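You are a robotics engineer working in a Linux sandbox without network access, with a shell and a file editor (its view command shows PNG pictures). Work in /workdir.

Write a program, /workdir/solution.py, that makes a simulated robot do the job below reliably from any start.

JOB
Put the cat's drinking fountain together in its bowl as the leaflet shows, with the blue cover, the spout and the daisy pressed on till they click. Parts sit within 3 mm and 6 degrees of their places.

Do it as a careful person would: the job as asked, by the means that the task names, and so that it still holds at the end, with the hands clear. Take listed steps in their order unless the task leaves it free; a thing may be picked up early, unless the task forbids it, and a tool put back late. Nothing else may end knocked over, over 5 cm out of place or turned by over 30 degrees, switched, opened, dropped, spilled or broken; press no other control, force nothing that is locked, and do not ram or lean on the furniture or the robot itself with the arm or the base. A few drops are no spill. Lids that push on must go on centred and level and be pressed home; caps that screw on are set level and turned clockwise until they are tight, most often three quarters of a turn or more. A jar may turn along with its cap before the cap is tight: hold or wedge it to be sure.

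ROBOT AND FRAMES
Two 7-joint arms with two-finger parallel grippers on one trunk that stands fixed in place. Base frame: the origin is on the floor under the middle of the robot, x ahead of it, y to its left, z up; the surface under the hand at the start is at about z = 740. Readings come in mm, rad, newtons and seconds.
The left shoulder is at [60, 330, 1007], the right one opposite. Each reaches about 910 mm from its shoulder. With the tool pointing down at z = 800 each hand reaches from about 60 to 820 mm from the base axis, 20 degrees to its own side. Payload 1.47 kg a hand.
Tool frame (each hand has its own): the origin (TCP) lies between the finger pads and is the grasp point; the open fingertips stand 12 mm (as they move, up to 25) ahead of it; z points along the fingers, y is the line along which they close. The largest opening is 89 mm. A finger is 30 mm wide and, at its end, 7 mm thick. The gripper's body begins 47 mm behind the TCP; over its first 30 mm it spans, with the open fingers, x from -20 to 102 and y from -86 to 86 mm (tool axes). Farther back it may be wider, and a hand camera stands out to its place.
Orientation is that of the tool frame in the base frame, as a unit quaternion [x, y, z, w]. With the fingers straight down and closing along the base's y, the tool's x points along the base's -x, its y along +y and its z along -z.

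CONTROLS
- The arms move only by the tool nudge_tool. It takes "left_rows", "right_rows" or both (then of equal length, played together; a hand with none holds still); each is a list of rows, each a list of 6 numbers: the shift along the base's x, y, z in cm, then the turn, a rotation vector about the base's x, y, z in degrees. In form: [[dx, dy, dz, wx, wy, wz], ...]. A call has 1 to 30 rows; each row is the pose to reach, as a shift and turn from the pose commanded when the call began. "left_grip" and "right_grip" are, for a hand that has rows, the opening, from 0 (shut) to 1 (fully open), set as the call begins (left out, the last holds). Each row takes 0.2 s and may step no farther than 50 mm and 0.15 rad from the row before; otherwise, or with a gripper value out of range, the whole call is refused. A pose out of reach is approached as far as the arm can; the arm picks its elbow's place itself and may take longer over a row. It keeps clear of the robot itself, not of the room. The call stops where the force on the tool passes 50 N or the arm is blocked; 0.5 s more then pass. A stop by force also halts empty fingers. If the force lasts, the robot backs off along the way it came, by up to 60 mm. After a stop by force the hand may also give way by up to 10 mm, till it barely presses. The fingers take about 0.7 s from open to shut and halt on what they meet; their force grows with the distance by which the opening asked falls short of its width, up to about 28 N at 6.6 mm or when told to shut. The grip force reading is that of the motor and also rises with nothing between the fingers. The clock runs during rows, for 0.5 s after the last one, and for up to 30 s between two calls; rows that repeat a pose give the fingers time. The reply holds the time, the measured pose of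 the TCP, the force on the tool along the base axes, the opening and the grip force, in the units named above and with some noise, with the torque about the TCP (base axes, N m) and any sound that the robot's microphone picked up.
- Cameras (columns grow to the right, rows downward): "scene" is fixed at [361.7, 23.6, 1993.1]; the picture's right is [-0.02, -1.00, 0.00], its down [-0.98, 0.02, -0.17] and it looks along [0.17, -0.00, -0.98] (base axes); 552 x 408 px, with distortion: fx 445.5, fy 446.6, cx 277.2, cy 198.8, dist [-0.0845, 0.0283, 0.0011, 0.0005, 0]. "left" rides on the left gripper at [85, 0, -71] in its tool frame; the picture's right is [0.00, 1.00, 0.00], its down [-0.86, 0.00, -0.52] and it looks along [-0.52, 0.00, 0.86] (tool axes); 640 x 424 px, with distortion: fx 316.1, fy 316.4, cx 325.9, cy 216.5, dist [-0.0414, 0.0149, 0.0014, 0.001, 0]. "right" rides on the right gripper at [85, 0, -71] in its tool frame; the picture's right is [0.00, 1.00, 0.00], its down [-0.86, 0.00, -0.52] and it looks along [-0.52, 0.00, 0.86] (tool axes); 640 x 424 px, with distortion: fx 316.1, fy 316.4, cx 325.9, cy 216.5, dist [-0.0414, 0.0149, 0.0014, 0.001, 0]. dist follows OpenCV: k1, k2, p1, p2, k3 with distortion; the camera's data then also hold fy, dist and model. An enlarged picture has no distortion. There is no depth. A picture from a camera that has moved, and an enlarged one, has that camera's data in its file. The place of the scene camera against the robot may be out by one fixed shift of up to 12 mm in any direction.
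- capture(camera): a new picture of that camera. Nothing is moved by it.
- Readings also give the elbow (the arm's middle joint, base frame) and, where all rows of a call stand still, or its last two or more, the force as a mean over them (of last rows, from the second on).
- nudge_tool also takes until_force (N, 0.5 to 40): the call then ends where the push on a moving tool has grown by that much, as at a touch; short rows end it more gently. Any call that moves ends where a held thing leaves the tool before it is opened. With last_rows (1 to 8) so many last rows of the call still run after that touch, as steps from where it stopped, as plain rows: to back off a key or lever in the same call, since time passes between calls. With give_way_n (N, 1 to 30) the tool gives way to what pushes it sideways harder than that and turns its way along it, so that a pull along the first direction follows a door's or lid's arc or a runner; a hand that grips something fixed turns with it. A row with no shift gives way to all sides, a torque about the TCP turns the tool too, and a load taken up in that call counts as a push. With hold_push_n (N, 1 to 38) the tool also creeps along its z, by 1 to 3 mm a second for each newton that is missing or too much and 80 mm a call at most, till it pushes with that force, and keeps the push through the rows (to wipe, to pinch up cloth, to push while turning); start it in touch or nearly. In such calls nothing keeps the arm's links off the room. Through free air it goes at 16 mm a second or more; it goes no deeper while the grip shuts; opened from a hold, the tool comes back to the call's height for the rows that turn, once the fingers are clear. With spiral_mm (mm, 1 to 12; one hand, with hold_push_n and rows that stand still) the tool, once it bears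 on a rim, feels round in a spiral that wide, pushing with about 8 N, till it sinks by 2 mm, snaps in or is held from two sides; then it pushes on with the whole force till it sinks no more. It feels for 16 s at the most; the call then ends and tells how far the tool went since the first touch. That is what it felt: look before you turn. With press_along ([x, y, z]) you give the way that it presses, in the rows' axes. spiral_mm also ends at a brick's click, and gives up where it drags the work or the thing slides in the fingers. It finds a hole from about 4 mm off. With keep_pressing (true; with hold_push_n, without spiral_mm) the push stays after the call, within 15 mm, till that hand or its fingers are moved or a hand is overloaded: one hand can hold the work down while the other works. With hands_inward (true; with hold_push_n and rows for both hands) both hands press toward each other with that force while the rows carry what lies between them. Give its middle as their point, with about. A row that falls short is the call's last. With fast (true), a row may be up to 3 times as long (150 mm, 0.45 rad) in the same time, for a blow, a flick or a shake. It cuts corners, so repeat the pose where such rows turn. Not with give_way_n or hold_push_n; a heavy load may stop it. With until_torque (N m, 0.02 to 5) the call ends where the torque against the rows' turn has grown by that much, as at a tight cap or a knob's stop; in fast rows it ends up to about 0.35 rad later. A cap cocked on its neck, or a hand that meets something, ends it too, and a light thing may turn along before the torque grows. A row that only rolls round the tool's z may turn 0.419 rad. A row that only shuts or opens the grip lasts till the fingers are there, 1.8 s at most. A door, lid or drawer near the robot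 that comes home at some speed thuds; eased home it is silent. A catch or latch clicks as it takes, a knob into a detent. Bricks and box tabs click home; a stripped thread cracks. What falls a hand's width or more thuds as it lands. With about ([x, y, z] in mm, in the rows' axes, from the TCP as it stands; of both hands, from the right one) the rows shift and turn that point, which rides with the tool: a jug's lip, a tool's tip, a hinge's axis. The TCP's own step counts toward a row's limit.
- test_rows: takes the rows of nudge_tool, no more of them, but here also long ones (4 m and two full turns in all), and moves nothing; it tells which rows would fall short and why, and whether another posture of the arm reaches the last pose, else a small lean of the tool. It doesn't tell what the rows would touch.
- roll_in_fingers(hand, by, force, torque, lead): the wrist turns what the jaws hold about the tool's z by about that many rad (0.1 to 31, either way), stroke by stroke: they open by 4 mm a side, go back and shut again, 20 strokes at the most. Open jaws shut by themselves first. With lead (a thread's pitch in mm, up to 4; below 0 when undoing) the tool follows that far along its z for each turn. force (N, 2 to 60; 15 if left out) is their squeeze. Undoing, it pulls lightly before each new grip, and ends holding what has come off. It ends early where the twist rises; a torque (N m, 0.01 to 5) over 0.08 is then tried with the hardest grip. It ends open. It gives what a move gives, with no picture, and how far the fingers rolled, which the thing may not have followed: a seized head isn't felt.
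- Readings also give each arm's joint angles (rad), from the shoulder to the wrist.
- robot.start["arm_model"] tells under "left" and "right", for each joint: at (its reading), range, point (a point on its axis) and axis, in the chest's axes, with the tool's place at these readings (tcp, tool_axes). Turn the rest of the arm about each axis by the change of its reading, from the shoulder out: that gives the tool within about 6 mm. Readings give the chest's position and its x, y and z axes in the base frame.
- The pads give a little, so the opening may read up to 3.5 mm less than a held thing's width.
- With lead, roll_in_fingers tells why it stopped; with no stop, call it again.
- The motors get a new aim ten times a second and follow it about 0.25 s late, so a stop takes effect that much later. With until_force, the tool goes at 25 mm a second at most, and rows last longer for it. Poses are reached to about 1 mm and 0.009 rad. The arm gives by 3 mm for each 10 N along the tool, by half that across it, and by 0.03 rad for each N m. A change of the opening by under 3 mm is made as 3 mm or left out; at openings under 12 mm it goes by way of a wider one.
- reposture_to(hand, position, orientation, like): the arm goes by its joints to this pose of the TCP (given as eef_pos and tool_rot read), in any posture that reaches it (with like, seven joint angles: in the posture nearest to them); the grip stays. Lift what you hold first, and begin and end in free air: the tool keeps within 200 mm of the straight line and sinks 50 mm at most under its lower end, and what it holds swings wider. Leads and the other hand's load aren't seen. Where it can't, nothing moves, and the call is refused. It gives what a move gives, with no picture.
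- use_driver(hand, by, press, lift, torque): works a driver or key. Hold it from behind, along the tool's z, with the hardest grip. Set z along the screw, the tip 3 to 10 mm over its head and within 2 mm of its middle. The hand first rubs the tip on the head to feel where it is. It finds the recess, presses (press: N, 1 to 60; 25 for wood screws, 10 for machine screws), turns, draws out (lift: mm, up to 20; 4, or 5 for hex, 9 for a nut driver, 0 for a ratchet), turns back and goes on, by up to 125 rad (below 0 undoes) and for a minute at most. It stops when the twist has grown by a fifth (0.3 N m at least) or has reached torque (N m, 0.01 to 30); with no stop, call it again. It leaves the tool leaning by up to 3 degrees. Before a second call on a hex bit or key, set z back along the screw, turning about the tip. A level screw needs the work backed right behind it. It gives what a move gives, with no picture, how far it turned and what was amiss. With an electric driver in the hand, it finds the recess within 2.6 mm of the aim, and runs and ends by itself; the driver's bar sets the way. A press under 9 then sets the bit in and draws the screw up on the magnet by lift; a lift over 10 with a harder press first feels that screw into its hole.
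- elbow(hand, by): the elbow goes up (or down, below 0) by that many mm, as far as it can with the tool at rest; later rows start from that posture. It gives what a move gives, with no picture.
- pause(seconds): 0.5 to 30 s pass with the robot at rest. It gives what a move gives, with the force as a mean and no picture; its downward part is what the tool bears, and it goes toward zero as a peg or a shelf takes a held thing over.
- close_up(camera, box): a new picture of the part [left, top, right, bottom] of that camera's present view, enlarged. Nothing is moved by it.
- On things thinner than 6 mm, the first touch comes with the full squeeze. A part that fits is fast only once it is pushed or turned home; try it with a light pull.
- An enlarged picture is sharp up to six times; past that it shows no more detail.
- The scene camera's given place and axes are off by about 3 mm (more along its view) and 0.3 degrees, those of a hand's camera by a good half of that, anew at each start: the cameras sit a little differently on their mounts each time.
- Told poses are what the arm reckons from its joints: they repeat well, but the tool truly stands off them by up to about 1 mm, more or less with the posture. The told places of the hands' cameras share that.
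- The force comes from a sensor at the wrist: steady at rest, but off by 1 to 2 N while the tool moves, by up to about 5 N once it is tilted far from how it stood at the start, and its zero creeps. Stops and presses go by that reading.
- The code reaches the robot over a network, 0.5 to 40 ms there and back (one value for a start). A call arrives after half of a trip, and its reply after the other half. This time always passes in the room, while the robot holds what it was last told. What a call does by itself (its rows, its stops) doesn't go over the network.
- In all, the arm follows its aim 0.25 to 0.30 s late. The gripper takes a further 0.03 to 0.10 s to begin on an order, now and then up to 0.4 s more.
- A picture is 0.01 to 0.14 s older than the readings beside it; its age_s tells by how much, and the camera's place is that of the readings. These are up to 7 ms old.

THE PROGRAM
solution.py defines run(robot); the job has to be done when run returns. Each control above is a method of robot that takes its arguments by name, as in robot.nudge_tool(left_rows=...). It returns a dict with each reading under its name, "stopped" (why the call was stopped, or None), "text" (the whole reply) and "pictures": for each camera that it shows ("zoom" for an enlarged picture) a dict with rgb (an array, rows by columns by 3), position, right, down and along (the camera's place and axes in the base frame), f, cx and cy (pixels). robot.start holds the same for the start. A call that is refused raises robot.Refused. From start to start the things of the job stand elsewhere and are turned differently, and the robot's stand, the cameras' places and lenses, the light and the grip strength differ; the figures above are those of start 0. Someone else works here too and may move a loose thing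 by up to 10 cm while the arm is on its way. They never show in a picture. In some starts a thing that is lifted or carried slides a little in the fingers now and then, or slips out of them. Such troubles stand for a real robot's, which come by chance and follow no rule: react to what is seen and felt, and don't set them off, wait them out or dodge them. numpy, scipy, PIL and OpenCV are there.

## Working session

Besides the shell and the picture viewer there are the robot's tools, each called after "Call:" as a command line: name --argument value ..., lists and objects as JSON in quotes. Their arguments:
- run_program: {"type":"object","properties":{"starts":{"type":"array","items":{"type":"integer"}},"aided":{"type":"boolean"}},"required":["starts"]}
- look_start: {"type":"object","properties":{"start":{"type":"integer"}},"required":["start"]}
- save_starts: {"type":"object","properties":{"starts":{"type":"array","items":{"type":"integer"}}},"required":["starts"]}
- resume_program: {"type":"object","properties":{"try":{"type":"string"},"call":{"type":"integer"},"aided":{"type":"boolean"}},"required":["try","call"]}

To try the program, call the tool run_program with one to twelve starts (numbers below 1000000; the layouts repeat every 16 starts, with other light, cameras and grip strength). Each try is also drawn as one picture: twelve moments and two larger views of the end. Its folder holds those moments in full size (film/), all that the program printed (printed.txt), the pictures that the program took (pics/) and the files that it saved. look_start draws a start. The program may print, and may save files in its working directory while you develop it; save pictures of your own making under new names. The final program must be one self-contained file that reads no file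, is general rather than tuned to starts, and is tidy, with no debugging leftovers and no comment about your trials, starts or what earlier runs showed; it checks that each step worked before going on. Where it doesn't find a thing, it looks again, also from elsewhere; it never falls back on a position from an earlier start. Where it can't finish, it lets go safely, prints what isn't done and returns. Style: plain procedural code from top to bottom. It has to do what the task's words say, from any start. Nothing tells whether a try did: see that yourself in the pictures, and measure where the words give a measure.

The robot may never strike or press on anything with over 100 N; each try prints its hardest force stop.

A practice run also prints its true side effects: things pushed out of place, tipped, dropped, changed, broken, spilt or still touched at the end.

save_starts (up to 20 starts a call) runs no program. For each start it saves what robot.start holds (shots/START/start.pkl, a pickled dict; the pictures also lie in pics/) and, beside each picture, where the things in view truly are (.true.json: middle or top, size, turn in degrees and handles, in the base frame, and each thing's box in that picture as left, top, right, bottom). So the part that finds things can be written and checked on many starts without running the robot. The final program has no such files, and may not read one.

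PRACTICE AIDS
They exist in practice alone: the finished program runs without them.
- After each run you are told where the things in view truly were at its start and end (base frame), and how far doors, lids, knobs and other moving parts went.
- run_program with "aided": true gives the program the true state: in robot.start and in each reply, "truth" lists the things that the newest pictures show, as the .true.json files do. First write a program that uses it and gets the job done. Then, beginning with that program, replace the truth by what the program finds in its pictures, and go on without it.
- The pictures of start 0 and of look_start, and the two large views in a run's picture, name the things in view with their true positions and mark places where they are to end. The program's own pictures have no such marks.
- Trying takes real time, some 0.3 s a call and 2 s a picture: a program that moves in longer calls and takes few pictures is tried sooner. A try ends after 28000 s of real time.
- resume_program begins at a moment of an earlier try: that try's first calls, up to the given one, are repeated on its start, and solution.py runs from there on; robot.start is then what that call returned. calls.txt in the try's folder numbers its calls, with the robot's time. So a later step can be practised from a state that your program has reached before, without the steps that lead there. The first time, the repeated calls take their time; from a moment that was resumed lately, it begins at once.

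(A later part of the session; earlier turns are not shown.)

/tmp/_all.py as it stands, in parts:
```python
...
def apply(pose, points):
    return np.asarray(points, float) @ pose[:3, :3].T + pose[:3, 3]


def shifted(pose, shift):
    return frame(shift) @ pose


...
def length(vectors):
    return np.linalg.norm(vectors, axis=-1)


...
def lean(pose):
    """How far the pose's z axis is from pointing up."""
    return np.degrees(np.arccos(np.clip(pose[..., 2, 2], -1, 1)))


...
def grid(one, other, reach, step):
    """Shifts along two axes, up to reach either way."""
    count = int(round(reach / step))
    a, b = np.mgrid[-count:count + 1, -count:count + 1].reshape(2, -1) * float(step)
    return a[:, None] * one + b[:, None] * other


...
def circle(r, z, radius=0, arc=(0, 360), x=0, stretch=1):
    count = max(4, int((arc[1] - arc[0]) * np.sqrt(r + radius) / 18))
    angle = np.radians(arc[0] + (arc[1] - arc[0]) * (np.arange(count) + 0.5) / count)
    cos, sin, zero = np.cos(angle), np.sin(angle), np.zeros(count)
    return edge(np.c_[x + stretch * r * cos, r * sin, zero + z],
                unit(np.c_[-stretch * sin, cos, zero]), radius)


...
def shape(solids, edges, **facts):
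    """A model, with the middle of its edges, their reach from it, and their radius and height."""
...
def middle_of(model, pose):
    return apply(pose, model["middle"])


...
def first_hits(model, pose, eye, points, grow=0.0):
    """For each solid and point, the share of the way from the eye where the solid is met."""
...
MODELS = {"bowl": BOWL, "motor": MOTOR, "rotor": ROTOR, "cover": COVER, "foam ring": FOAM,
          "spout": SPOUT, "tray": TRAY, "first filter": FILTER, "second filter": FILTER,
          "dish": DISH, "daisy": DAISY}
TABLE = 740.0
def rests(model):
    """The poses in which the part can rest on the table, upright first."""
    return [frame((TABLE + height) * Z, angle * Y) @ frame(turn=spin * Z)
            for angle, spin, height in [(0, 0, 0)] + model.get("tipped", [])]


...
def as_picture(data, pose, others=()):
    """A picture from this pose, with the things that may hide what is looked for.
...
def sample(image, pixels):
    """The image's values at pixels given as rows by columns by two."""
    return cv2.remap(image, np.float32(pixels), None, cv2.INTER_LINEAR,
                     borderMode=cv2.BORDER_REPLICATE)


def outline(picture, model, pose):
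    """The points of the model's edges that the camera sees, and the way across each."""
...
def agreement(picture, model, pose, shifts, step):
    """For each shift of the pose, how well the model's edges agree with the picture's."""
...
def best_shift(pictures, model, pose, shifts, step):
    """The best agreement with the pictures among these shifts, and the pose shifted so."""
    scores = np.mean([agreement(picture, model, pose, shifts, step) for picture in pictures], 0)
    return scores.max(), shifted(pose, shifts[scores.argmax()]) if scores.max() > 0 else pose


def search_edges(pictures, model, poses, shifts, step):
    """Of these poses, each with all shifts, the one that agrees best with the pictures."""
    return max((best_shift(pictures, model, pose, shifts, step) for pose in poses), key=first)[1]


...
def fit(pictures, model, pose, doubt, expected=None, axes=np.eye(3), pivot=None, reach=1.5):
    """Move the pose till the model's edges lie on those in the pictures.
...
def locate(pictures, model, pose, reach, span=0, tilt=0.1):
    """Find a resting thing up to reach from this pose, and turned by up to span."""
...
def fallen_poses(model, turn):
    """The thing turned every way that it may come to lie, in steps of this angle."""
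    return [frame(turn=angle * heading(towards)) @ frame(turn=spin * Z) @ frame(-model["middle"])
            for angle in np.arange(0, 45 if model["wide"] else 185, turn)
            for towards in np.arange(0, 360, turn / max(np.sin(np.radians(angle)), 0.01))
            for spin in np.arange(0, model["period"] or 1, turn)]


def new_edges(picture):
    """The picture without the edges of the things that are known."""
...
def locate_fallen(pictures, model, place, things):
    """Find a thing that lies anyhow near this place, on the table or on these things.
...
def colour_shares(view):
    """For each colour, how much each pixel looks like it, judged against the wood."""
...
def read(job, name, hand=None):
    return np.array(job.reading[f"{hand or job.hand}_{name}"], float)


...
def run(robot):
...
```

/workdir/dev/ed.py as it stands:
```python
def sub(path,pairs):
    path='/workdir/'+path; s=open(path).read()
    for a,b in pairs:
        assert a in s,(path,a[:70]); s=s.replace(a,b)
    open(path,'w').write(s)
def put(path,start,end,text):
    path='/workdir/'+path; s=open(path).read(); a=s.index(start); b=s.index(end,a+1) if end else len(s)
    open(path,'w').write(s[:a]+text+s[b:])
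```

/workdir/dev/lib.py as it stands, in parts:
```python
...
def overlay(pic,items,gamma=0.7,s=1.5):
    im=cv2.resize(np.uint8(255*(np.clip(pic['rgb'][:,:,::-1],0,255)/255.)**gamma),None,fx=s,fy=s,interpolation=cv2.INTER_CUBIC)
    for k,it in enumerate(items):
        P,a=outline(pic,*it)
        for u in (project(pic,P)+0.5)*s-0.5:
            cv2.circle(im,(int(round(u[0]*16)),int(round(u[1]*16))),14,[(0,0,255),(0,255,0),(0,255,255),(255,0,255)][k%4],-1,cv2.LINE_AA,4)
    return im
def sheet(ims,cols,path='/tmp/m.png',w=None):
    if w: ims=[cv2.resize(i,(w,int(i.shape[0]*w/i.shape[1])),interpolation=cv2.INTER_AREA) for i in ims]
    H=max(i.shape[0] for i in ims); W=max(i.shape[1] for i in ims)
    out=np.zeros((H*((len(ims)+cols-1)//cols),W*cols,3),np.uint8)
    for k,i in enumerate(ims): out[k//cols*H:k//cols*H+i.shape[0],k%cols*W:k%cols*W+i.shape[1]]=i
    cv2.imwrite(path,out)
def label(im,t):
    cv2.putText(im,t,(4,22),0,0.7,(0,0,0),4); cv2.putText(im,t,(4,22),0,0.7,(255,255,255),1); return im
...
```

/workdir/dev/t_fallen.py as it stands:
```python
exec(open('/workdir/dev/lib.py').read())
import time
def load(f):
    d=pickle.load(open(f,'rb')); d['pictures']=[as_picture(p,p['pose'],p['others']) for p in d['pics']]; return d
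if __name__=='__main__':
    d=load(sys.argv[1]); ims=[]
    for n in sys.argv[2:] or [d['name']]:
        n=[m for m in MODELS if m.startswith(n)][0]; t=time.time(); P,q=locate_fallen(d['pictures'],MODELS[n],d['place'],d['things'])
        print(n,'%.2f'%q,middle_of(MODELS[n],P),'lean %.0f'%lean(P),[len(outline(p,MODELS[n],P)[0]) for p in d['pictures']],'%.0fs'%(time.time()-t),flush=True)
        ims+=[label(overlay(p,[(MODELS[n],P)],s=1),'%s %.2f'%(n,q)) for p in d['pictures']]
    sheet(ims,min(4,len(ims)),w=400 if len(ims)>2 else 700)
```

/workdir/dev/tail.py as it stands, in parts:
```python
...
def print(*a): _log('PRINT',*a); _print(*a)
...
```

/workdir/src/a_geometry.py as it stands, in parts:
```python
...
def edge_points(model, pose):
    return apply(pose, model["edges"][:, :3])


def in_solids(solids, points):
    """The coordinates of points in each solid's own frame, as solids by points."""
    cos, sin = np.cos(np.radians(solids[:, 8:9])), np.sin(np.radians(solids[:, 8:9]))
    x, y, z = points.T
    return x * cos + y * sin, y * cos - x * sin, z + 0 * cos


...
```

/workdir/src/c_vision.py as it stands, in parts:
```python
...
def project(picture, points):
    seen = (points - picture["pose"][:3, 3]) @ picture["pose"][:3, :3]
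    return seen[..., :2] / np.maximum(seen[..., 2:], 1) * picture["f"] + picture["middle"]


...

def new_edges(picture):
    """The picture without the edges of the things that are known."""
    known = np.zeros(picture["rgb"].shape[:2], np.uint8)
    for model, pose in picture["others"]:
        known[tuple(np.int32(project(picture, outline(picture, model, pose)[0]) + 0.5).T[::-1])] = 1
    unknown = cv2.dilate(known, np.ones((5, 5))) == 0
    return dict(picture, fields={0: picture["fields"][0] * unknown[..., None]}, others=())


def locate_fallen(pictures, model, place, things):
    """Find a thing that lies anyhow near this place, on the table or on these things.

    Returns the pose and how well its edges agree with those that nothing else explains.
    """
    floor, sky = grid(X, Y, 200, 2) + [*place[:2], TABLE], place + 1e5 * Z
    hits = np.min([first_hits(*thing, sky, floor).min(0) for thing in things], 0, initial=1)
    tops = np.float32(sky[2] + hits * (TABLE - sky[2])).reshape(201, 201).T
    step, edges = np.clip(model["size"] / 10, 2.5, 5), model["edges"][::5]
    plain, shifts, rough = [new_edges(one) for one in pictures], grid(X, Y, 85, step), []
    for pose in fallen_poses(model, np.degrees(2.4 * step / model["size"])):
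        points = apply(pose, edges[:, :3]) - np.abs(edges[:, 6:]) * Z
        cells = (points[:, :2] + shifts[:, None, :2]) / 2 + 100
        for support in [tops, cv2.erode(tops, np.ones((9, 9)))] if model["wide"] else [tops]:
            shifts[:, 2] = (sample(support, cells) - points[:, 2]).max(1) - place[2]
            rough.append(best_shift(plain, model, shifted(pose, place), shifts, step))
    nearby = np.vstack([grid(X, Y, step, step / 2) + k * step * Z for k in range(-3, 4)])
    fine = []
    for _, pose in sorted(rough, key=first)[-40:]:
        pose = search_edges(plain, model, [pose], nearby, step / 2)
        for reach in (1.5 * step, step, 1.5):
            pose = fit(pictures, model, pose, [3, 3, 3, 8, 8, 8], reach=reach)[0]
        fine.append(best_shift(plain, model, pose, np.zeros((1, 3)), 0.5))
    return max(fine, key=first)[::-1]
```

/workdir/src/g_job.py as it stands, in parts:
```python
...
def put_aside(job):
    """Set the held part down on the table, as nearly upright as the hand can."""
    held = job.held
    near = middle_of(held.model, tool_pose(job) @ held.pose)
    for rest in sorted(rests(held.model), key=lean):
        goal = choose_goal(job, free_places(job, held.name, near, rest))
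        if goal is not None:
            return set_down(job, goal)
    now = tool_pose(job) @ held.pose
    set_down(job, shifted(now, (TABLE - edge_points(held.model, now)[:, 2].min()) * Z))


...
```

Call:
run_program --starts '[5,10]' --aided true

```text
start 5: the program ran to its end; ended at 158 s after 78 calls; force stops 0; side effects: none; picture: runs/029_start5/film.png
truly, at the start (base frame, mm): cordless pump motor middle [609.0, 270.0, 756.0], turned -58.0 degrees; pump rotor middle [777.0, 176.0, 753.0], turned -129.0 degrees; foam ring middle [462.0, 102.0, 749.0], turned 110.0 degrees; filter tray middle [749.0, 473.0, 753.0], turned 1.0 degrees; carbon filter middle [407.0, 215.0, 752.0], turned -84.0 degrees; carbon filter middle [572.0, -231.0, 752.0], turned 22.0 degrees; drinking dish middle [788.0, -247.0, 748.0], turned 17.0 degrees; rotor cover middle [565.0, 456.0, 753.0], turned -37.0 degrees; riser spout middle [556.0, -38.0, 779.0], turned -101.0 degrees; plastic daisy middle [431.0, -55.0, 754.0], turned 44.0 degrees; fountain bowl middle [630.0, 100.0, 785.0], turned -90.0 degrees
truly, at the end (base frame, mm): cordless pump motor middle [609.0, 270.0, 756.0], turned -58.0 degrees; pump rotor middle [777.0, 176.0, 753.0], turned -129.0 degrees; foam ring middle [462.0, 102.0, 749.0], turned 110.0 degrees; filter tray middle [749.0, 473.0, 753.0], turned 1.0 degrees; carbon filter middle [407.0, 215.0, 752.0], turned -84.0 degrees; carbon filter middle [572.0, -231.0, 752.0], turned 22.0 degrees; drinking dish middle [788.0, -247.0, 748.0], turned 17.0 degrees; rotor cover middle [565.0, 456.0, 753.0], turned -37.0 degrees; riser spout middle [556.0, -38.0, 779.0], turned -101.0 degrees; plastic daisy middle [431.0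, -55.0, 754.0], turned 44.0 degrees
Not done: the motor is not in place; the rotor is not in place; the cover is not in place; the foam ring is not in place; the spout is not in place; the tray is not in place; the first filter is not in place; the second filter is not in place; the dish is not in place; the daisy is not in place.

start 10: the program ran to its end; ended at 172 s after 80 calls; force stops 0; side effects: none; picture: runs/029_start10/film.png
truly, at the start (base frame, mm): cordless pump motor middle [364.0, 338.0, 756.0], turned 150.0 degrees; pump rotor middle [460.0, 135.0, 753.0], turned -130.0 degrees; foam ring middle [477.0, 46.0, 749.0], turned 62.0 degrees; filter tray middle [732.0, 398.0, 753.0], turned 36.0 degrees; carbon filter middle [512.0, 387.0, 752.0], turned 30.0 degrees; carbon filter middle [443.0, -281.0, 752.0], turned -170.0 degrees; drinking dish middle [695.0, -283.0, 748.0], turned -167.0 degrees; rotor cover middle [842.0, 82.0, 753.0], turned -58.0 degrees; riser spout middle [767.0, 3.0, 779.0], turned -96.0 degrees; plastic daisy middle [578.0, -86.0, 754.0], turned -166.0 degrees; fountain bowl middle [630.0, 100.0, 785.0], turned -90.0 degrees
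truly, at the end (base frame, mm): cordless pump motor middle [364.0, 338.0, 756.0], turned 150.0 degrees; pump rotor middle [460.0, 135.0, 753.0], turned -130.0 degrees; foam ring middle [477.0, 46.0, 749.0], turned 62.0 degrees; filter tray middle [732.0, 398.0, 753.0], turned 36.0 degrees; carbon filter middle [512.0, 387.0, 752.0], turned 30.0 degrees; carbon filter middle [443.0, -281.0, 752.0], turned -170.0 degrees; drinking dish middle [695.0, -283.0, 748.0], turned -167.0 degrees; rotor cover middle [842.0, 82.0, 753.0], turned -58.0 degrees; riser spout middle [767.0, 3.0, 779.0], turned -96.0 degrees; plastic daisy middle [578.0, -86.0, 754.0], turned -166.0 degrees
Not done: the motor is not in place; the rotor is not in place; the cover is not in place; the foam ring is not in place; the spout is not in place; the tray is not in place; the first filter is not in place; the second filter is not in place; the dish is not in place; the daisy is not in place.
```

```bash
cd /workdir && cat > dev/t_round.py <<'EOF'
exec(open('/workdir/dev/lib.py').read())
import time
def case(f,name,present):
    d=pickle.load(open(f,'rb')); poses=d['poses']
    things=[(MODELS[n],P) for n,P in poses.items() if not(present and n==name)]
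    pics=[as_picture(p,p['pose'],[t for t in things if length((t[1]-p['hand'][1])[:2,3])<260]+[p['hand']]) for p in d['pics']]
    return d,pics,things+d['room']
if __name__=='__main__':
    ims=[]; run=sys.argv[1]
    for a in sys.argv[2:]:
        k,n=a.split(':'); f=f'runs/{run}/round{k}.pkl'; n=[m for m in MODELS if m.startswith(n)][0]
        d=pickle.load(open(f,'rb')); true=middle_of(MODELS[n],d['poses'][n]); present=np.abs((true-d['place'])[:2]).max()<85
        d,pics,things=case(f,n,present); t=time.time()
        P,q=locate_fallen(pics,MODELS[n],d['place'],things)
        err=length(middle_of(MODELS[n],P)-true)
        print(run,k,n,'PRESENT' if present else 'absent','%.2f'%q,'err %.0f'%err if present else '','lean %.0f'%lean(P),'z %.0f'%middle_of(MODELS[n],P)[2],[len(outline(p,MODELS[n],P)[0]) for p in pics],'%.0fs'%(time.time()-t),flush=True)
        ims+=[label(overlay(p,[(MODELS[n],P)],s=1),'%s %.2f'%(n,q)) for p in pics]
    sheet(ims,4,'/tmp/m_%s.png'%run[-2:],w=400)
EOF
ls runs/029_start5 runs/029_start10; export OMP_NUM_THREADS=1 OPENBLAS_NUM_THREADS=1
(python3 dev/t_round.py 029_start5 1:rotor 2:cover 3:foam 4:spout 0:rotor 6:rotor 8:rotor 7:cover 8:cover 6:foam 0:spout 8:spout > /tmp/a.txt &  python3 dev/t_round.py 029_start10 1:rotor 2:cover 3:foam 4:spout 0:rotor 6:rotor 8:rotor 7:cover 8:cover 6:foam 0:spout 8:spout > /tmp/b.txt; wait); cat /tmp/a.txt /tmp/b.txt
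```

```text
runs/029_start10:
calls.txt
film
film.png
log.txt
ov
pics
printed.txt
round0.pkl
round1.pkl
round2.pkl
round3.pkl
round4.pkl
round5.pkl
round6.pkl
round7.pkl
round8.pkl
solution.py
state9.pkl

runs/029_start5:
calls.txt
film
film.png
log.txt
ov
pics
printed.txt
round0.pkl
round1.pkl
round2.pkl
round3.pkl
round4.pkl
round5.pkl
round6.pkl
round7.pkl
round8.pkl
solution.py
state9.pkl
029_start5 1 rotor PRESENT 0.67 err 2 lean 1 z 750 [114, 183] 31s
029_start5 2 cover PRESENT 0.88 err 17 lean 177 z 737 [139, 139] 22s
029_start5 3 foam ring PRESENT 0.48 err 17 lean 18 z 762 [282, 307] 18s
029_start5 4 spout PRESENT 0.59 err 2 lean 0 z 777 [253, 252] 10s
029_start5 0 rotor absent 0.37  lean 64 z 768 [64, 79] 34s
029_start5 6 rotor absent 0.45  lean 65 z 758 [148, 167] 32s
029_start5 8 rotor absent 0.30  lean 119 z 831 [100, 98] 33s
029_start5 7 cover absent 0.52  lean 119 z 756 [197, 199] 24s
029_start5 8 cover absent 0.47  lean 161 z 848 [193, 138] 24s
029_start5 6 foam ring absent 0.49  lean 70 z 771 [209, 191] 17s
029_start5 0 spout absent 0.34  lean 143 z 793 [158, 69] 10s
029_start5 8 spout absent 0.30  lean 108 z 829 [115, 136] 9s
029_start10 1 rotor PRESENT 0.69 err 0 lean 0 z 752 [118, 183] 31s
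029_start10 2 cover PRESENT 0.92 err 15 lean 178 z 738 [139, 113] 21s
029_start10 3 foam ring PRESENT 0.57 err 6 lean 21 z 754 [303, 277] 16s
029_start10 4 spout PRESENT 0.75 err 2 lean 0 z 778 [253, 175] 10s
029_start10 0 rotor absent 0.37  lean 54 z 781 [173, 164] 32s
029_start10 6 rotor absent 0.45  lean 94 z 757 [139, 149] 33s
029_start10 8 rotor absent 0.39  lean 55 z 783 [32, 32] 32s
029_start10 7 cover absent 0.52  lean 118 z 762 [206, 206] 24s
029_start10 8 cover absent 0.48  lean 135 z 826 [96, 80] 23s
029_start10 6 foam ring absent 0.52  lean 92 z 769 [197, 193] 16s
029_start10 0 spout absent 0.41  lean 150 z 808 [186, 76] 9s
029_start10 8 spout absent 0.33  lean 121 z 825 [79, 130] 9s
```

View /tmp/m_t5.png

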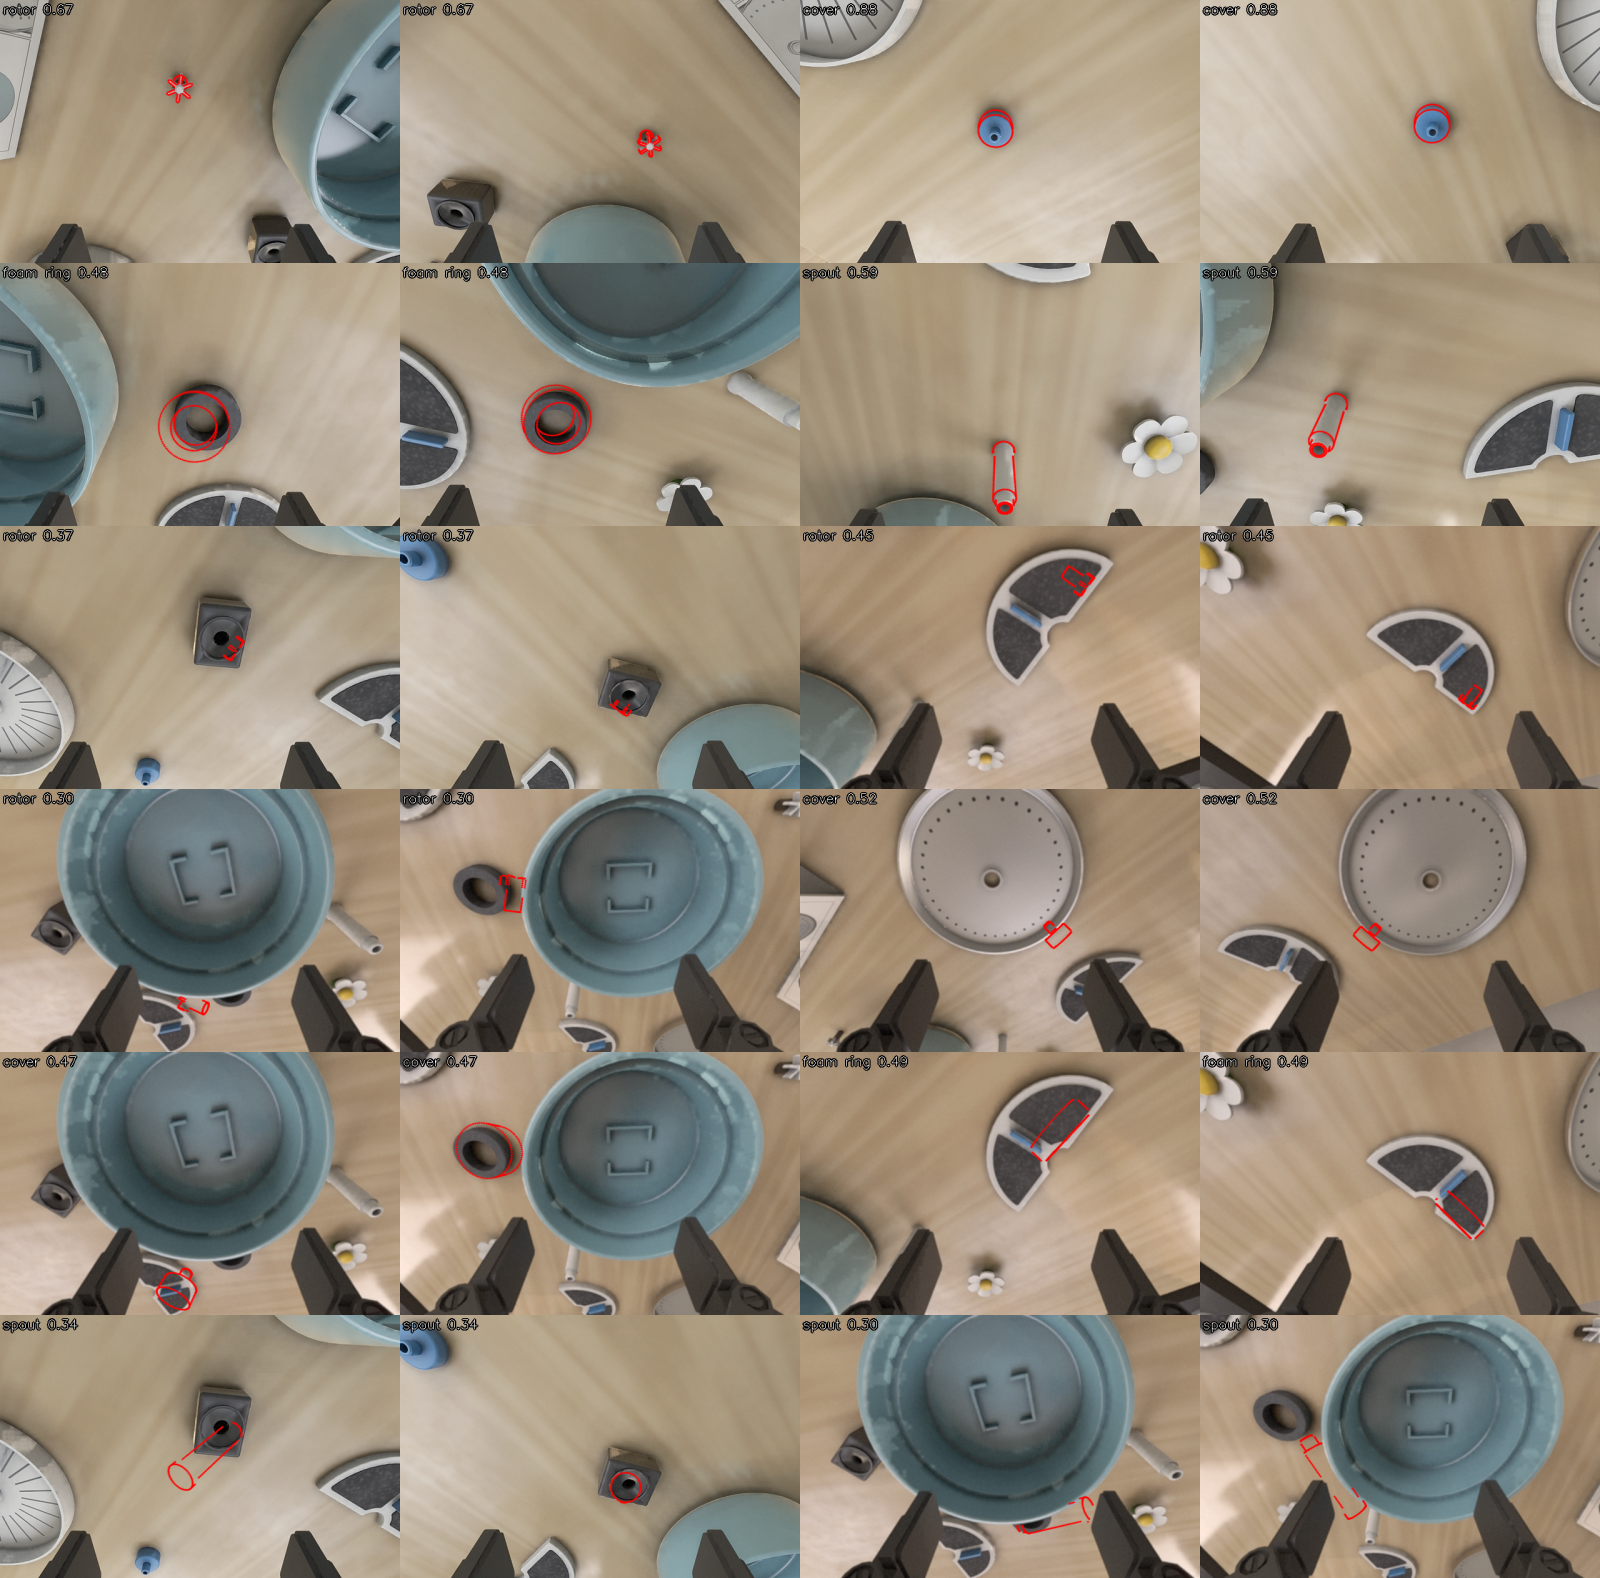

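```bash
cd /workdir && cat > dev/t_r2.py <<'EOF'
exec(open('/workdir/dev/t_round.py').read().split("if __name__")[0])
ims=[]
for run,k,n in [('029_start5',3,'foam ring'),('029_start10',3,'foam ring'),('029_start5',8,'bowl'),('029_start10',8,'bowl'),('029_start10',1,'rotor'),('029_start10',4,'spout')]:
    d,pics,things=case(f'runs/{run}/round{k}.pkl',n,True)
    P,s=locate(pics,MODELS[n],d['poses'][n],6,20)
    print(n,s,(P-d['poses'][n])[:3,3],[agreement(new_edges(p),MODELS[n],P,np.zeros((1,3)),0.5) for p in pics])
    for p in pics[:1]:
        sh=colour_shares(dict(p,seen=np.ones(p['rgb'].shape[:2],bool)))
        pal=np.array([[80,140,190],[0,0,0],[255,255,255],[255,80,0],[0,255,255]],float)
        ims+=[overlay(p,[(MODELS[n],P)],s=1),np.uint8(pal[sh.argmax(0)]),cv2.cvtColor(np.uint8(255*length(new_edges(p)['fields'][0])),cv2.COLOR_GRAY2BGR)]
sheet(ims,3,w=420)
EOF
python3 dev/t_r2.py
```

```text
foam ring 0.8113821138211382 [-1.39  0.2  -1.13] [array([0.8]), array([0.77])]
foam ring 0.7987012987012987 [ 0.08  0.19 -0.55] [array([0.81]), array([0.8])]
bowl 0.8864994026284349 [-1.02 -0.36 -0.32] [array([0.79]), array([0.76])]
bowl 0.8722627737226277 [-0.69  0.53 -0.77] [array([0.77]), array([0.76])]
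rotor 0.9335548172757475 [-0.1   0.04 -0.27] [array([0.73]), array([0.63])]
spout 0.7377049180327869 [-1.87  0.87 -0.37] [array([0.77]), array([0.75])]
```

View /tmp/m.png

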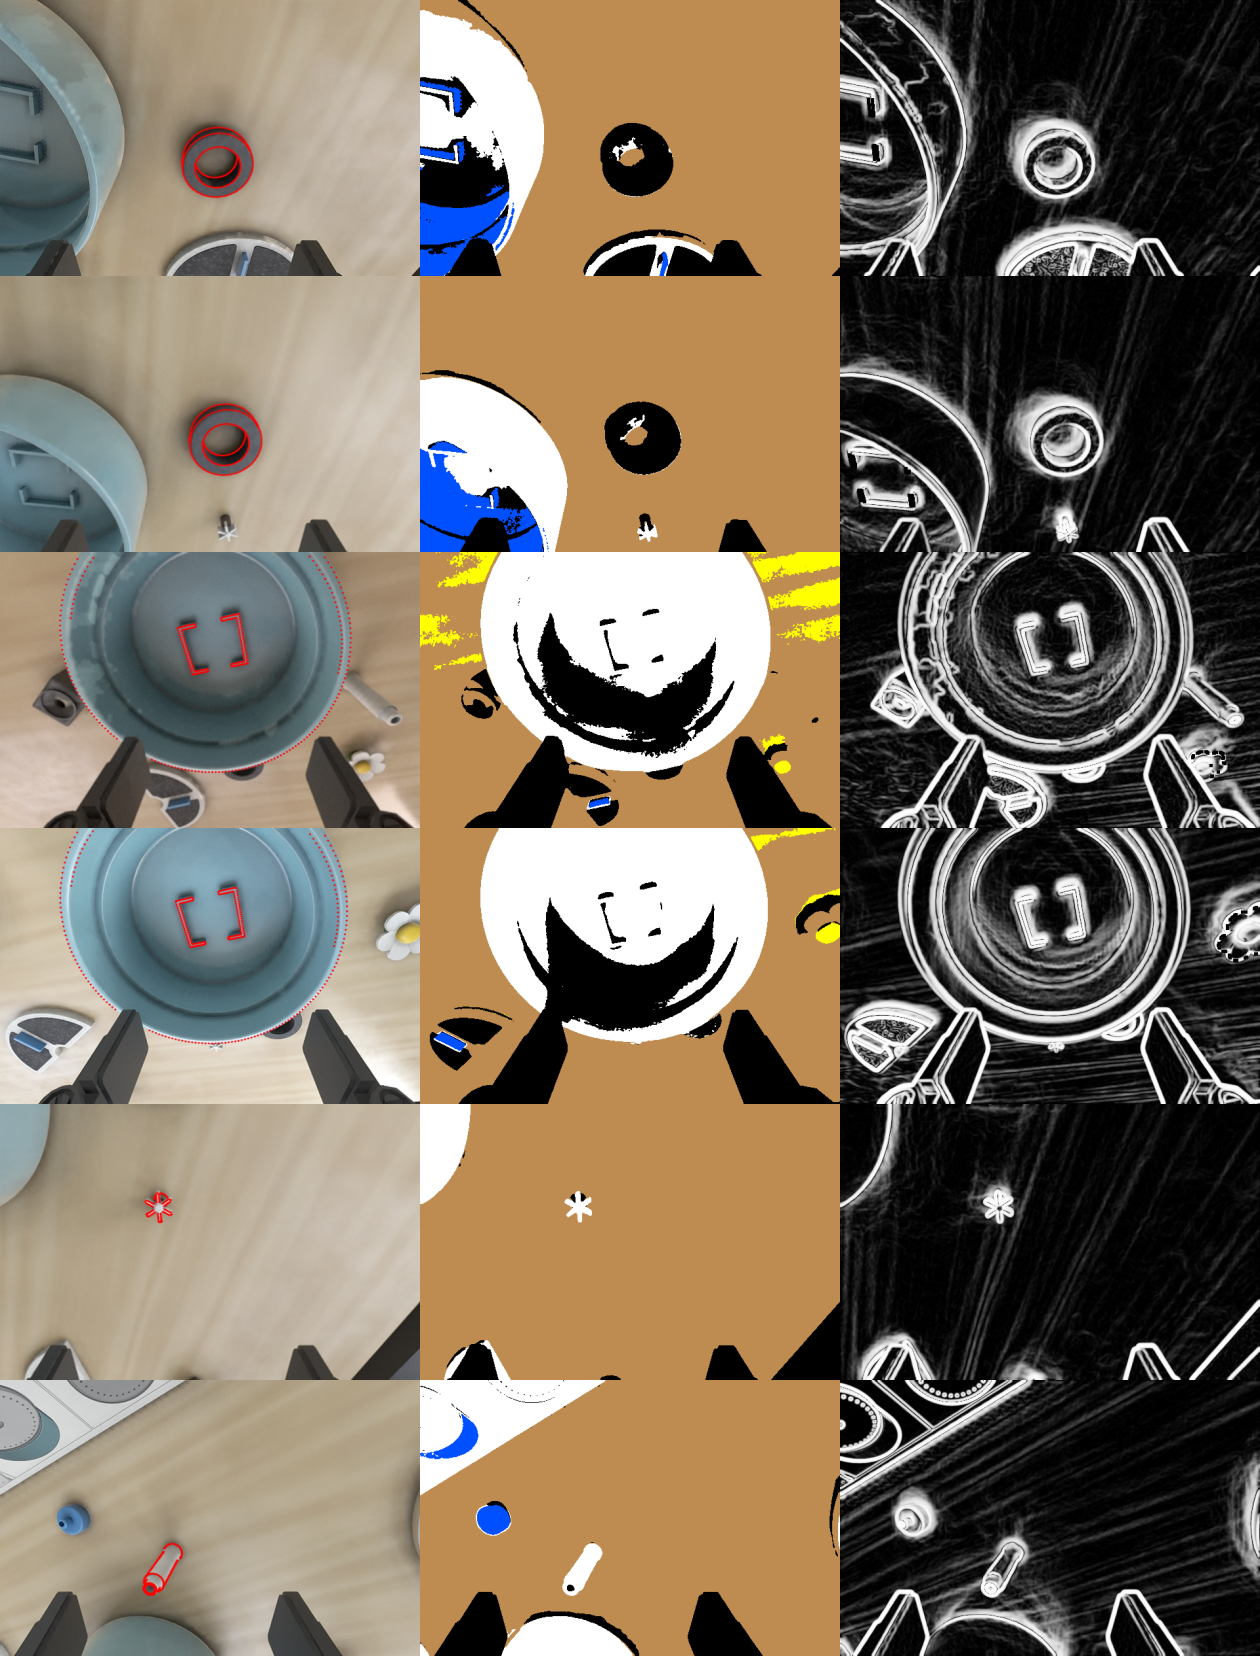

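```bash
cd /workdir && cat dev/ed.py; python3 - <<'EOF'
exec(open('dev/ed.py').read())
put('src/c_vision.py','def new_edges','def locate_fallen','''def new_edges(picture):
    """The picture without the edges of the things that are known."""
    bare, unknown = dict(picture, others=()), np.ones(picture["rgb"].shape[:2], np.float32)
    for model, pose in picture["others"]:
        for column, row in project(bare, outline(bare, model, pose)[0]):
            cv2.circle(unknown, (round(column), round(row)), 7, 0, -1)
    return dict(bare, fields={0: picture["fields"][0] * unknown[..., None]})


''')
EOF
export OMP_NUM_THREADS=1 OPENBLAS_NUM_THREADS=1
(python3 dev/t_round.py 029_start5 1:rotor 2:cover 3:foam 4:spout 0:rotor 6:rotor 8:rotor 7:cover 8:cover 6:foam 0:spout 8:spout > /tmp/a.txt &  python3 dev/t_round.py 029_start10 1:rotor 2:cover 3:foam 4:spout 0:rotor 6:rotor 8:rotor 7:cover 8:cover 6:foam 0:spout 8:spout > /tmp/b.txt; wait); cat /tmp/a.txt /tmp/b.txt;  python3 dev/t_fallen.py runs/027_start3/fallen001.pkl rotor cover
```

```text
def sub(path,pairs):
    path='/workdir/'+path; s=open(path).read()
    for a,b in pairs:
        assert a in s,(path,a[:70]); s=s.replace(a,b)
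    open(path,'w').write(s)
def put(path,start,end,text):
    path='/workdir/'+path; s=open(path).read(); a=s.index(start); b=s.index(end,a+1) if end else len(s)
    open(path,'w').write(s[:a]+text+s[b:])
029_start5 1 rotor PRESENT 0.67 err 2 lean 1 z 750 [114, 183] 27s
029_start5 2 cover PRESENT 0.88 err 17 lean 177 z 737 [139, 139] 20s
029_start5 3 foam ring PRESENT 0.48 err 17 lean 18 z 762 [282, 307] 15s
029_start5 4 spout PRESENT 0.59 err 2 lean 0 z 777 [253, 252] 8s
029_start5 0 rotor absent 0.16  lean 141 z 751 [151, 147] 29s
029_start5 6 rotor absent 0.27  lean 66 z 754 [147, 119] 29s
029_start5 8 rotor absent 0.35  lean 56 z 802 [154, 162] 28s
029_start5 7 cover absent 0.17  lean 79 z 754 [204, 166] 20s
029_start5 8 cover absent 0.29  lean 81 z 804 [187, 209] 22s
029_start5 6 foam ring absent 0.20  lean 91 z 759 [223, 154] 15s
029_start5 0 spout absent 0.17  lean 134 z 853 [128, 86] 9s
029_start5 8 spout absent 0.21  lean 124 z 776 [0, 0] 9s
029_start10 1 rotor PRESENT 0.69 err 0 lean 0 z 752 [118, 183] 27s
029_start10 2 cover PRESENT 0.92 err 15 lean 178 z 738 [139, 113] 19s
029_start10 3 foam ring PRESENT 0.57 err 6 lean 21 z 754 [303, 277] 15s
029_start10 4 spout PRESENT 0.75 err 2 lean 0 z 778 [253, 175] 9s
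029_start10 0 rotor absent 0.17  lean 108 z 748 [137, 137] 29s
029_start10 6 rotor absent 0.20  lean 71 z 746 [58, 45] 27s
029_start10 8 rotor absent 0.36  lean 52 z 794 [107, 117] 29s
029_start10 7 cover absent 0.12  lean 117 z 764 [219, 180] 21s
029_start10 8 cover absent 0.38  lean 58 z 791 [125, 119] 21s
029_start10 6 foam ring absent 0.21  lean 91 z 783 [224, 128] 15s
029_start10 0 spout absent 0.16  lean 47 z 774 [189, 230] 9s
029_start10 8 spout absent 0.24  lean 153 z 821 [89, 150] 9s
rotor 0.59 [646.01  10.09 745.  ] lean 76 [174, 173] 29s
cover 0.40 [647.39   7.07 747.44] lean 110 [134, 216] 20s
```

```bash
cd /workdir && cat > dev/t_r3.py <<'EOF'
exec(open('/workdir/dev/t_round.py').read().split("if __name__")[0])
for run,k,n in [('029_start5',3,'foam ring'),('029_start10',3,'foam ring'),('029_start5',4,'spout'),('029_start5',2,'cover')]:
    d,pictures,things=case(f'runs/{run}/round{k}.pkl',n,True); model=MODELS[n]; place=d['place']
    T,s=locate(pictures,model,d['poses'][n],6,20)
    floor, sky = grid(X, Y, 200, 2) + [*place[:2], TABLE], place + 1e5 * Z
    hits = np.min([first_hits(*thing, sky, floor).min(0) for thing in things], 0, initial=1)
    tops = np.float32(sky[2] + hits * (TABLE - sky[2])).reshape(201, 201).T
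    step, edges = np.clip(model["size"] / 10, 2.5, 5), model["edges"][::5]
    plain, shifts, rough = [new_edges(one) for one in pictures], grid(X, Y, 85, step), []
    for pose in fallen_poses(model, np.degrees(2.4 * step / model["size"])):
        points = apply(pose, edges[:, :3]) - np.abs(edges[:, 6:]) * Z
        cells = (points[:, :2] + shifts[:, None, :2]) / 2 + 100
        shifts[:, 2] = (sample(tops, cells) - points[:, 2]).max(1) - place[2]
        rough.append(best_shift(plain, model, shifted(pose, place), shifts, step))
    print(n,len(rough),'step',step,'upright rank',sum(r[0]>rough[0][0] for r in rough),rough[0][0],middle_of(model,rough[0][1])-middle_of(model,T))
    nearby = np.vstack([grid(X, Y, step, step / 2) + k * step * Z for k in range(-3, 4)])
    sc=lambda P:'%.2f l%.0f e%.1f'%(best_shift(plain, model, P, np.zeros((1, 3)), 0.5)[0],lean(P),length(middle_of(model,P)-middle_of(model,T)))
    for q,pose in [rough[0]]+sorted(rough,key=first)[::-1][:6]:
        o=['%.2f'%q,sc(pose)]
        pose = search_edges(plain, model, [pose], nearby, step / 2); o.append(sc(pose))
        for reach in (1.5 * step, step, 1.5):
            pose = fit(pictures, model, pose, [3, 3, 3, 8, 8, 8], reach=reach)[0]; o.append(sc(pose))
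        print('  ',' | '.join(o))
EOF
python3 dev/t_r3.py
```

```text
foam ring 225 step 3.4600003072539556 upright rank 27 0.4281431100101448 [13.76 -0.55 25.68]
   0.43 | 0.30 l0 e29.1 | 0.44 l0 e19.5 | 0.46 l7 e19.9 | 0.46 l9 e19.0 | 0.46 l9 e18.8
   0.48 | 0.32 l28 e29.0 | 0.41 l28 e19.1 | 0.46 l28 e17.3 | 0.39 l31 e18.4 | 0.38 l32 e19.0
   0.47 | 0.35 l28 e28.7 | 0.44 l28 e19.3 | 0.49 l19 e18.8 | 0.48 l18 e18.6 | 0.48 l18 e18.6
   0.46 | 0.30 l110 e29.0 | 0.30 l110 e29.0 | 0.36 l110 e27.0 | 0.36 l110 e26.6 | 0.36 l110 e26.5
   0.46 | 0.28 l69 e28.8 | 0.28 l69 e28.8 | 0.35 l65 e26.6 | 0.35 l65 e26.4 | 0.35 l65 e26.4
   0.46 | 0.34 l124 e27.9 | 0.43 l124 e18.6 | 0.43 l122 e20.0 | 0.43 l122 e20.1 | 0.43 l122 e20.1
   0.46 | 0.34 l110 e29.0 | 0.34 l110 e29.0 | 0.34 l107 e26.5 | 0.35 l105 e26.4 | 0.35 l104 e26.8
foam ring 225 step 3.4600003072539556 upright rank 19 0.4641747692114378 [15.76 -4.   25.1 ]
   0.46 | 0.32 l0 e29.9 | 0.43 l0 e19.2 | 0.47 l8 e20.2 | 0.47 l10 e19.7 | 0.46 l11 e19.7
   0.51 | 0.37 l28 e29.5 | 0.41 l28 e18.8 | 0.48 l16 e17.9 | 0.49 l18 e17.9 | 0.49 l17 e19.2
   0.50 | 0.36 l28 e27.8 | 0.44 l28 e17.7 | 0.46 l30 e17.5 | 0.47 l33 e17.6 | 0.46 l33 e17.9
   0.50 | 0.35 l151 e30.3 | 0.42 l151 e19.5 | 0.49 l161 e19.6 | 0.48 l163 e19.6 | 0.48 l163 e19.6
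   0.49 | 0.38 l151 e30.0 | 0.41 l151 e19.5 | 0.50 l155 e12.3 | 0.51 l154 e11.9 | 0.50 l156 e12.1
   0.49 | 0.32 l28 e28.5 | 0.38 l28 e18.2 | 0.49 l34 e16.3 | 0.49 l34 e16.1 | 0.49 l34 e16.2
   0.49 | 0.30 l110 e27.7 | 0.30 l110 e27.7 | 0.40 l111 e27.9 | 0.39 l110 e28.1 | 0.39 l110 e28.0
spout 225 step 4.695000053588712 upright rank 8 0.2882782820517972 [ 0.63 -8.85  8.94]
   0.29 | 0.26 l0 e12.6 | 0.31 l0 e6.0 | 0.59 l0 e0.6 | 0.59 l0 e0.8 | 0.59 l0 e0.8
   0.36 | 0.25 l41 e33.4 | 0.26 l41 e38.5 | 0.28 l39 e38.1 | 0.29 l37 e37.1 | 0.28 l37 e37.1
   0.34 | 0.29 l28 e17.7 | 0.29 l28 e17.7 | 0.32 l22 e13.7 | 0.40 l20 e13.4 | 0.39 l20 e13.4
   0.32 | 0.26 l28 e19.9 | 0.36 l28 e17.6 | 0.40 l20 e13.2 | 0.40 l15 e10.3 | 0.40 l15 e10.3
   0.31 | 0.29 l28 e19.9 | 0.36 l28 e17.6 | 0.40 l18 e11.9 | 0.40 l15 e10.3 | 0.40 l15 e10.3
   0.30 | 0.26 l28 e18.3 | 0.26 l28 e18.3 | 0.29 l27 e17.0 | 0.29 l27 e17.1 | 0.29 l27 e17.1
   0.30 | 0.20 l41 e33.4 | 0.22 l41 e38.4 | 0.27 l48 e40.7 | 0.27 l49 e40.8 | 0.27 l48 e40.5
cover 225 step 2.700000162318254 upright rank 98 0.33198564951953136 [ 2.55  5.81 13.13]
   0.33 | 0.32 l0 e14.6 | 0.46 l0 e6.0 | 0.49 l1 e6.0 | 0.48 l2 e6.2 | 0.48 l2 e6.2
   0.57 | 0.52 l151 e2.9 | 0.70 l151 e6.6 | 0.74 l157 e8.6 | 0.74 l157 e8.6 | 0.74 l157 e8.6
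   0.57 | 0.49 l151 e1.8 | 0.65 l151 e6.6 | 0.82 l161 e15.2 | 0.83 l164 e15.1 | 0.83 l164 e15.1
   0.56 | 0.49 l151 e3.1 | 0.66 l151 e6.8 | 0.73 l156 e8.3 | 0.74 l157 e8.6 | 0.74 l157 e8.7
   0.56 | 0.50 l151 e5.6 | 0.63 l151 e7.8 | 0.69 l156 e9.9 | 0.69 l158 e9.8 | 0.67 l159 e9.2
   0.55 | 0.48 l138 e5.2 | 0.63 l138 e8.2 | 0.69 l138 e11.3 | 0.69 l138 e11.3 | 0.69 l138 e11.3
   0.55 | 0.51 l138 e3.9 | 0.64 l138 e7.6 | 0.70 l135 e12.9 | 0.69 l135 e13.2 | 0.69 l135 e13.3
```

```bash
cd /workdir && python3 - <<'EOF'
exec(open('dev/ed.py').read())
put('src/c_vision.py','def locate_fallen',None,'''def locate_fallen(pictures, model, place, things):
    """Find a thing that lies anyhow near this place, on the table or on these things.

    Returns the pose and how well its edges agree with those that nothing else explains.
    """
    floor, sky = grid(X, Y, 200, 2) + [*place[:2], TABLE], place + 1e5 * Z
    hits = np.min([first_hits(*thing, sky, floor).min(0) for thing in things], 0, initial=1)
    tops = np.float32(sky[2] + hits * (TABLE - sky[2])).reshape(201, 201).T
    step = np.clip(model["size"] / 10, 2.5, 5)
    plain, shifts, rough = [new_edges(one) for one in pictures], grid(X, Y, 85, step), []
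    for pose in fallen_poses(model, np.degrees(2.4 * step / model["size"])):
        points = undersides(model, pose)[::len(model["edges"]) // 60]
        cells = (points[:, :2] + shifts[:, None, :2]) / 2 + 100
        for support in [tops, cv2.erode(tops, np.ones((9, 9)))] if model["wide"] else [tops]:
            shifts[:, 2] = (sample(support, cells) - points[:, 2]).max(1) - place[2]
            rough.append(best_shift(plain, model, shifted(pose, place), shifts, step))
    nearby = np.vstack([grid(X, Y, step, step / 2) + k * step * Z for k in range(-2, 3)])
    fine = [(0.0, None)]
    for _, pose in sorted(rough, key=first)[-40:]:
        pose = search_edges(plain, model, [pose], nearby, step / 2)
        for reach in (1.5 * step, step, 1.5):
            pose = fit(pictures, model, pose, [3, 3, 3, 8, 8, 8], reach=reach)[0]
            if undersides(model, pose)[:, 2].min() > TABLE - 4:
                fine.append(best_shift(plain, model, pose, np.zeros((1, 3)), 0.5))
    return max(fine, key=first)[::-1]
''')
sub('src/a_geometry.py',[('''def in_solids(''','''def undersides(model, pose):
    """The edge points, those of rounded edges moved down to their lowest."""
    level = length(np.cross(model["edges"][:, 3:6], pose[2, :3]))
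    return edge_points(model, pose) - np.outer(np.abs(model["edges"][:, 6]) * level, Z)


def in_solids(''')])
sub('src/g_job.py',[('(TABLE - edge_points(held.model, now)[:, 2].min())','(TABLE - undersides(held.model, now)[:, 2].min())')])
EOF
python3 -c "
exec(open('dev/lib.py').read())
for n,m in MODELS.items(): print(n,len(m['edges']),[round(undersides(m,r)[:,2].min()-TABLE,1) for r in rests(m)],len(fallen_poses(m,np.degrees(2.4*np.clip(m['size']/10,2.5,5)/m['size']))))
"
export OMP_NUM_THREADS=1 OPENBLAS_NUM_THREADS=1
(python3 dev/t_round.py 029_start5 1:rotor 2:cover 3:foam 4:spout 8:rotor 8:cover 8:foam 5:daisy 8:daisy 0:motor > /tmp/a.txt &  python3 dev/t_round.py 029_start10 1:rotor 2:cover 3:foam 4:spout 8:rotor 8:cover 8:foam 7:dish 6:first > /tmp/b.txt; wait); cat /tmp/a.txt /tmp/b.txt;  python3 dev/t_fallen.py runs/027_start3/fallen001.pkl rotor
```

```text
bowl 596 [np.float64(15.5)] 3380
motor 698 [np.float64(0.4), np.float64(0.0), np.float64(0.0), np.float64(0.0)] 3150
rotor 230 [np.float64(0.1), np.float64(0.0), np.float64(0.2)] 282
cover 359 [np.float64(0.0), np.float64(0.0), np.float64(-0.1)] 225
foam ring 624 [np.float64(0.0), np.float64(-0.0)] 225
spout 296 [np.float64(0.0), np.float64(-0.1)] 225
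tray 1090 [np.float64(0.0)] 2139
first filter 464 [np.float64(0.0)] 4418
second filter 464 [np.float64(0.0)] 4418
dish 511 [np.float64(2.5)] 130
daisy 424 [np.float64(0.0), np.float64(0.0), np.float64(1.1), np.float64(-0.2)] 1125
029_start5 1 rotor PRESENT 0.67 err 2 lean 3 z 750 [113, 181] 26s
029_start5 2 cover PRESENT 0.70 err 4 lean 2 z 751 [302, 301] 19s
029_start5 3 foam ring PRESENT 0.81 err 3 lean 1 z 746 [306, 308] 14s
029_start5 4 spout PRESENT 0.59 err 2 lean 0 z 777 [253, 252] 8s
029_start5 8 rotor absent 0.36  lean 56 z 801 [154, 159] 26s
029_start5 8 cover absent 0.34  lean 60 z 792 [125, 136] 19s
029_start5 8 foam ring absent 0.28  lean 68 z 819 [204, 228] 14s
029_start5 5 daisy PRESENT 0.93 err 4 lean 0 z 748 [269, 259] 68s
029_start5 8 daisy absent 0.41  lean 58 z 817 [170, 275] 68s
029_start5 0 motor PRESENT 0.69 err 4 lean 2 z 754 [396, 406] 148s
029_start10 1 rotor PRESENT 0.69 err 0 lean 0 z 752 [118, 183] 26s
029_start10 2 cover PRESENT 0.69 err 2 lean 1 z 752 [302, 257] 19s
029_start10 3 foam ring PRESENT 0.82 err 1 lean 1 z 748 [308, 308] 13s
029_start10 4 spout PRESENT 0.75 err 2 lean 0 z 778 [253, 175] 8s
029_start10 8 rotor absent 0.39  lean 53 z 796 [129, 128] 26s
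029_start10 8 cover absent 0.39  lean 58 z 791 [127, 123] 20s
029_start10 8 foam ring absent 0.48  lean 124 z 813 [192, 192] 15s
029_start10 7 dish PRESENT 0.83 err 2 lean 1 z 747 [488, 467] 10s
029_start10 6 first filter PRESENT 0.95 err 1 lean 0 z 751 [374, 395] 208s
rotor 0.59 [646.02  10.09 744.98] lean 76 [174, 173] 28s
```

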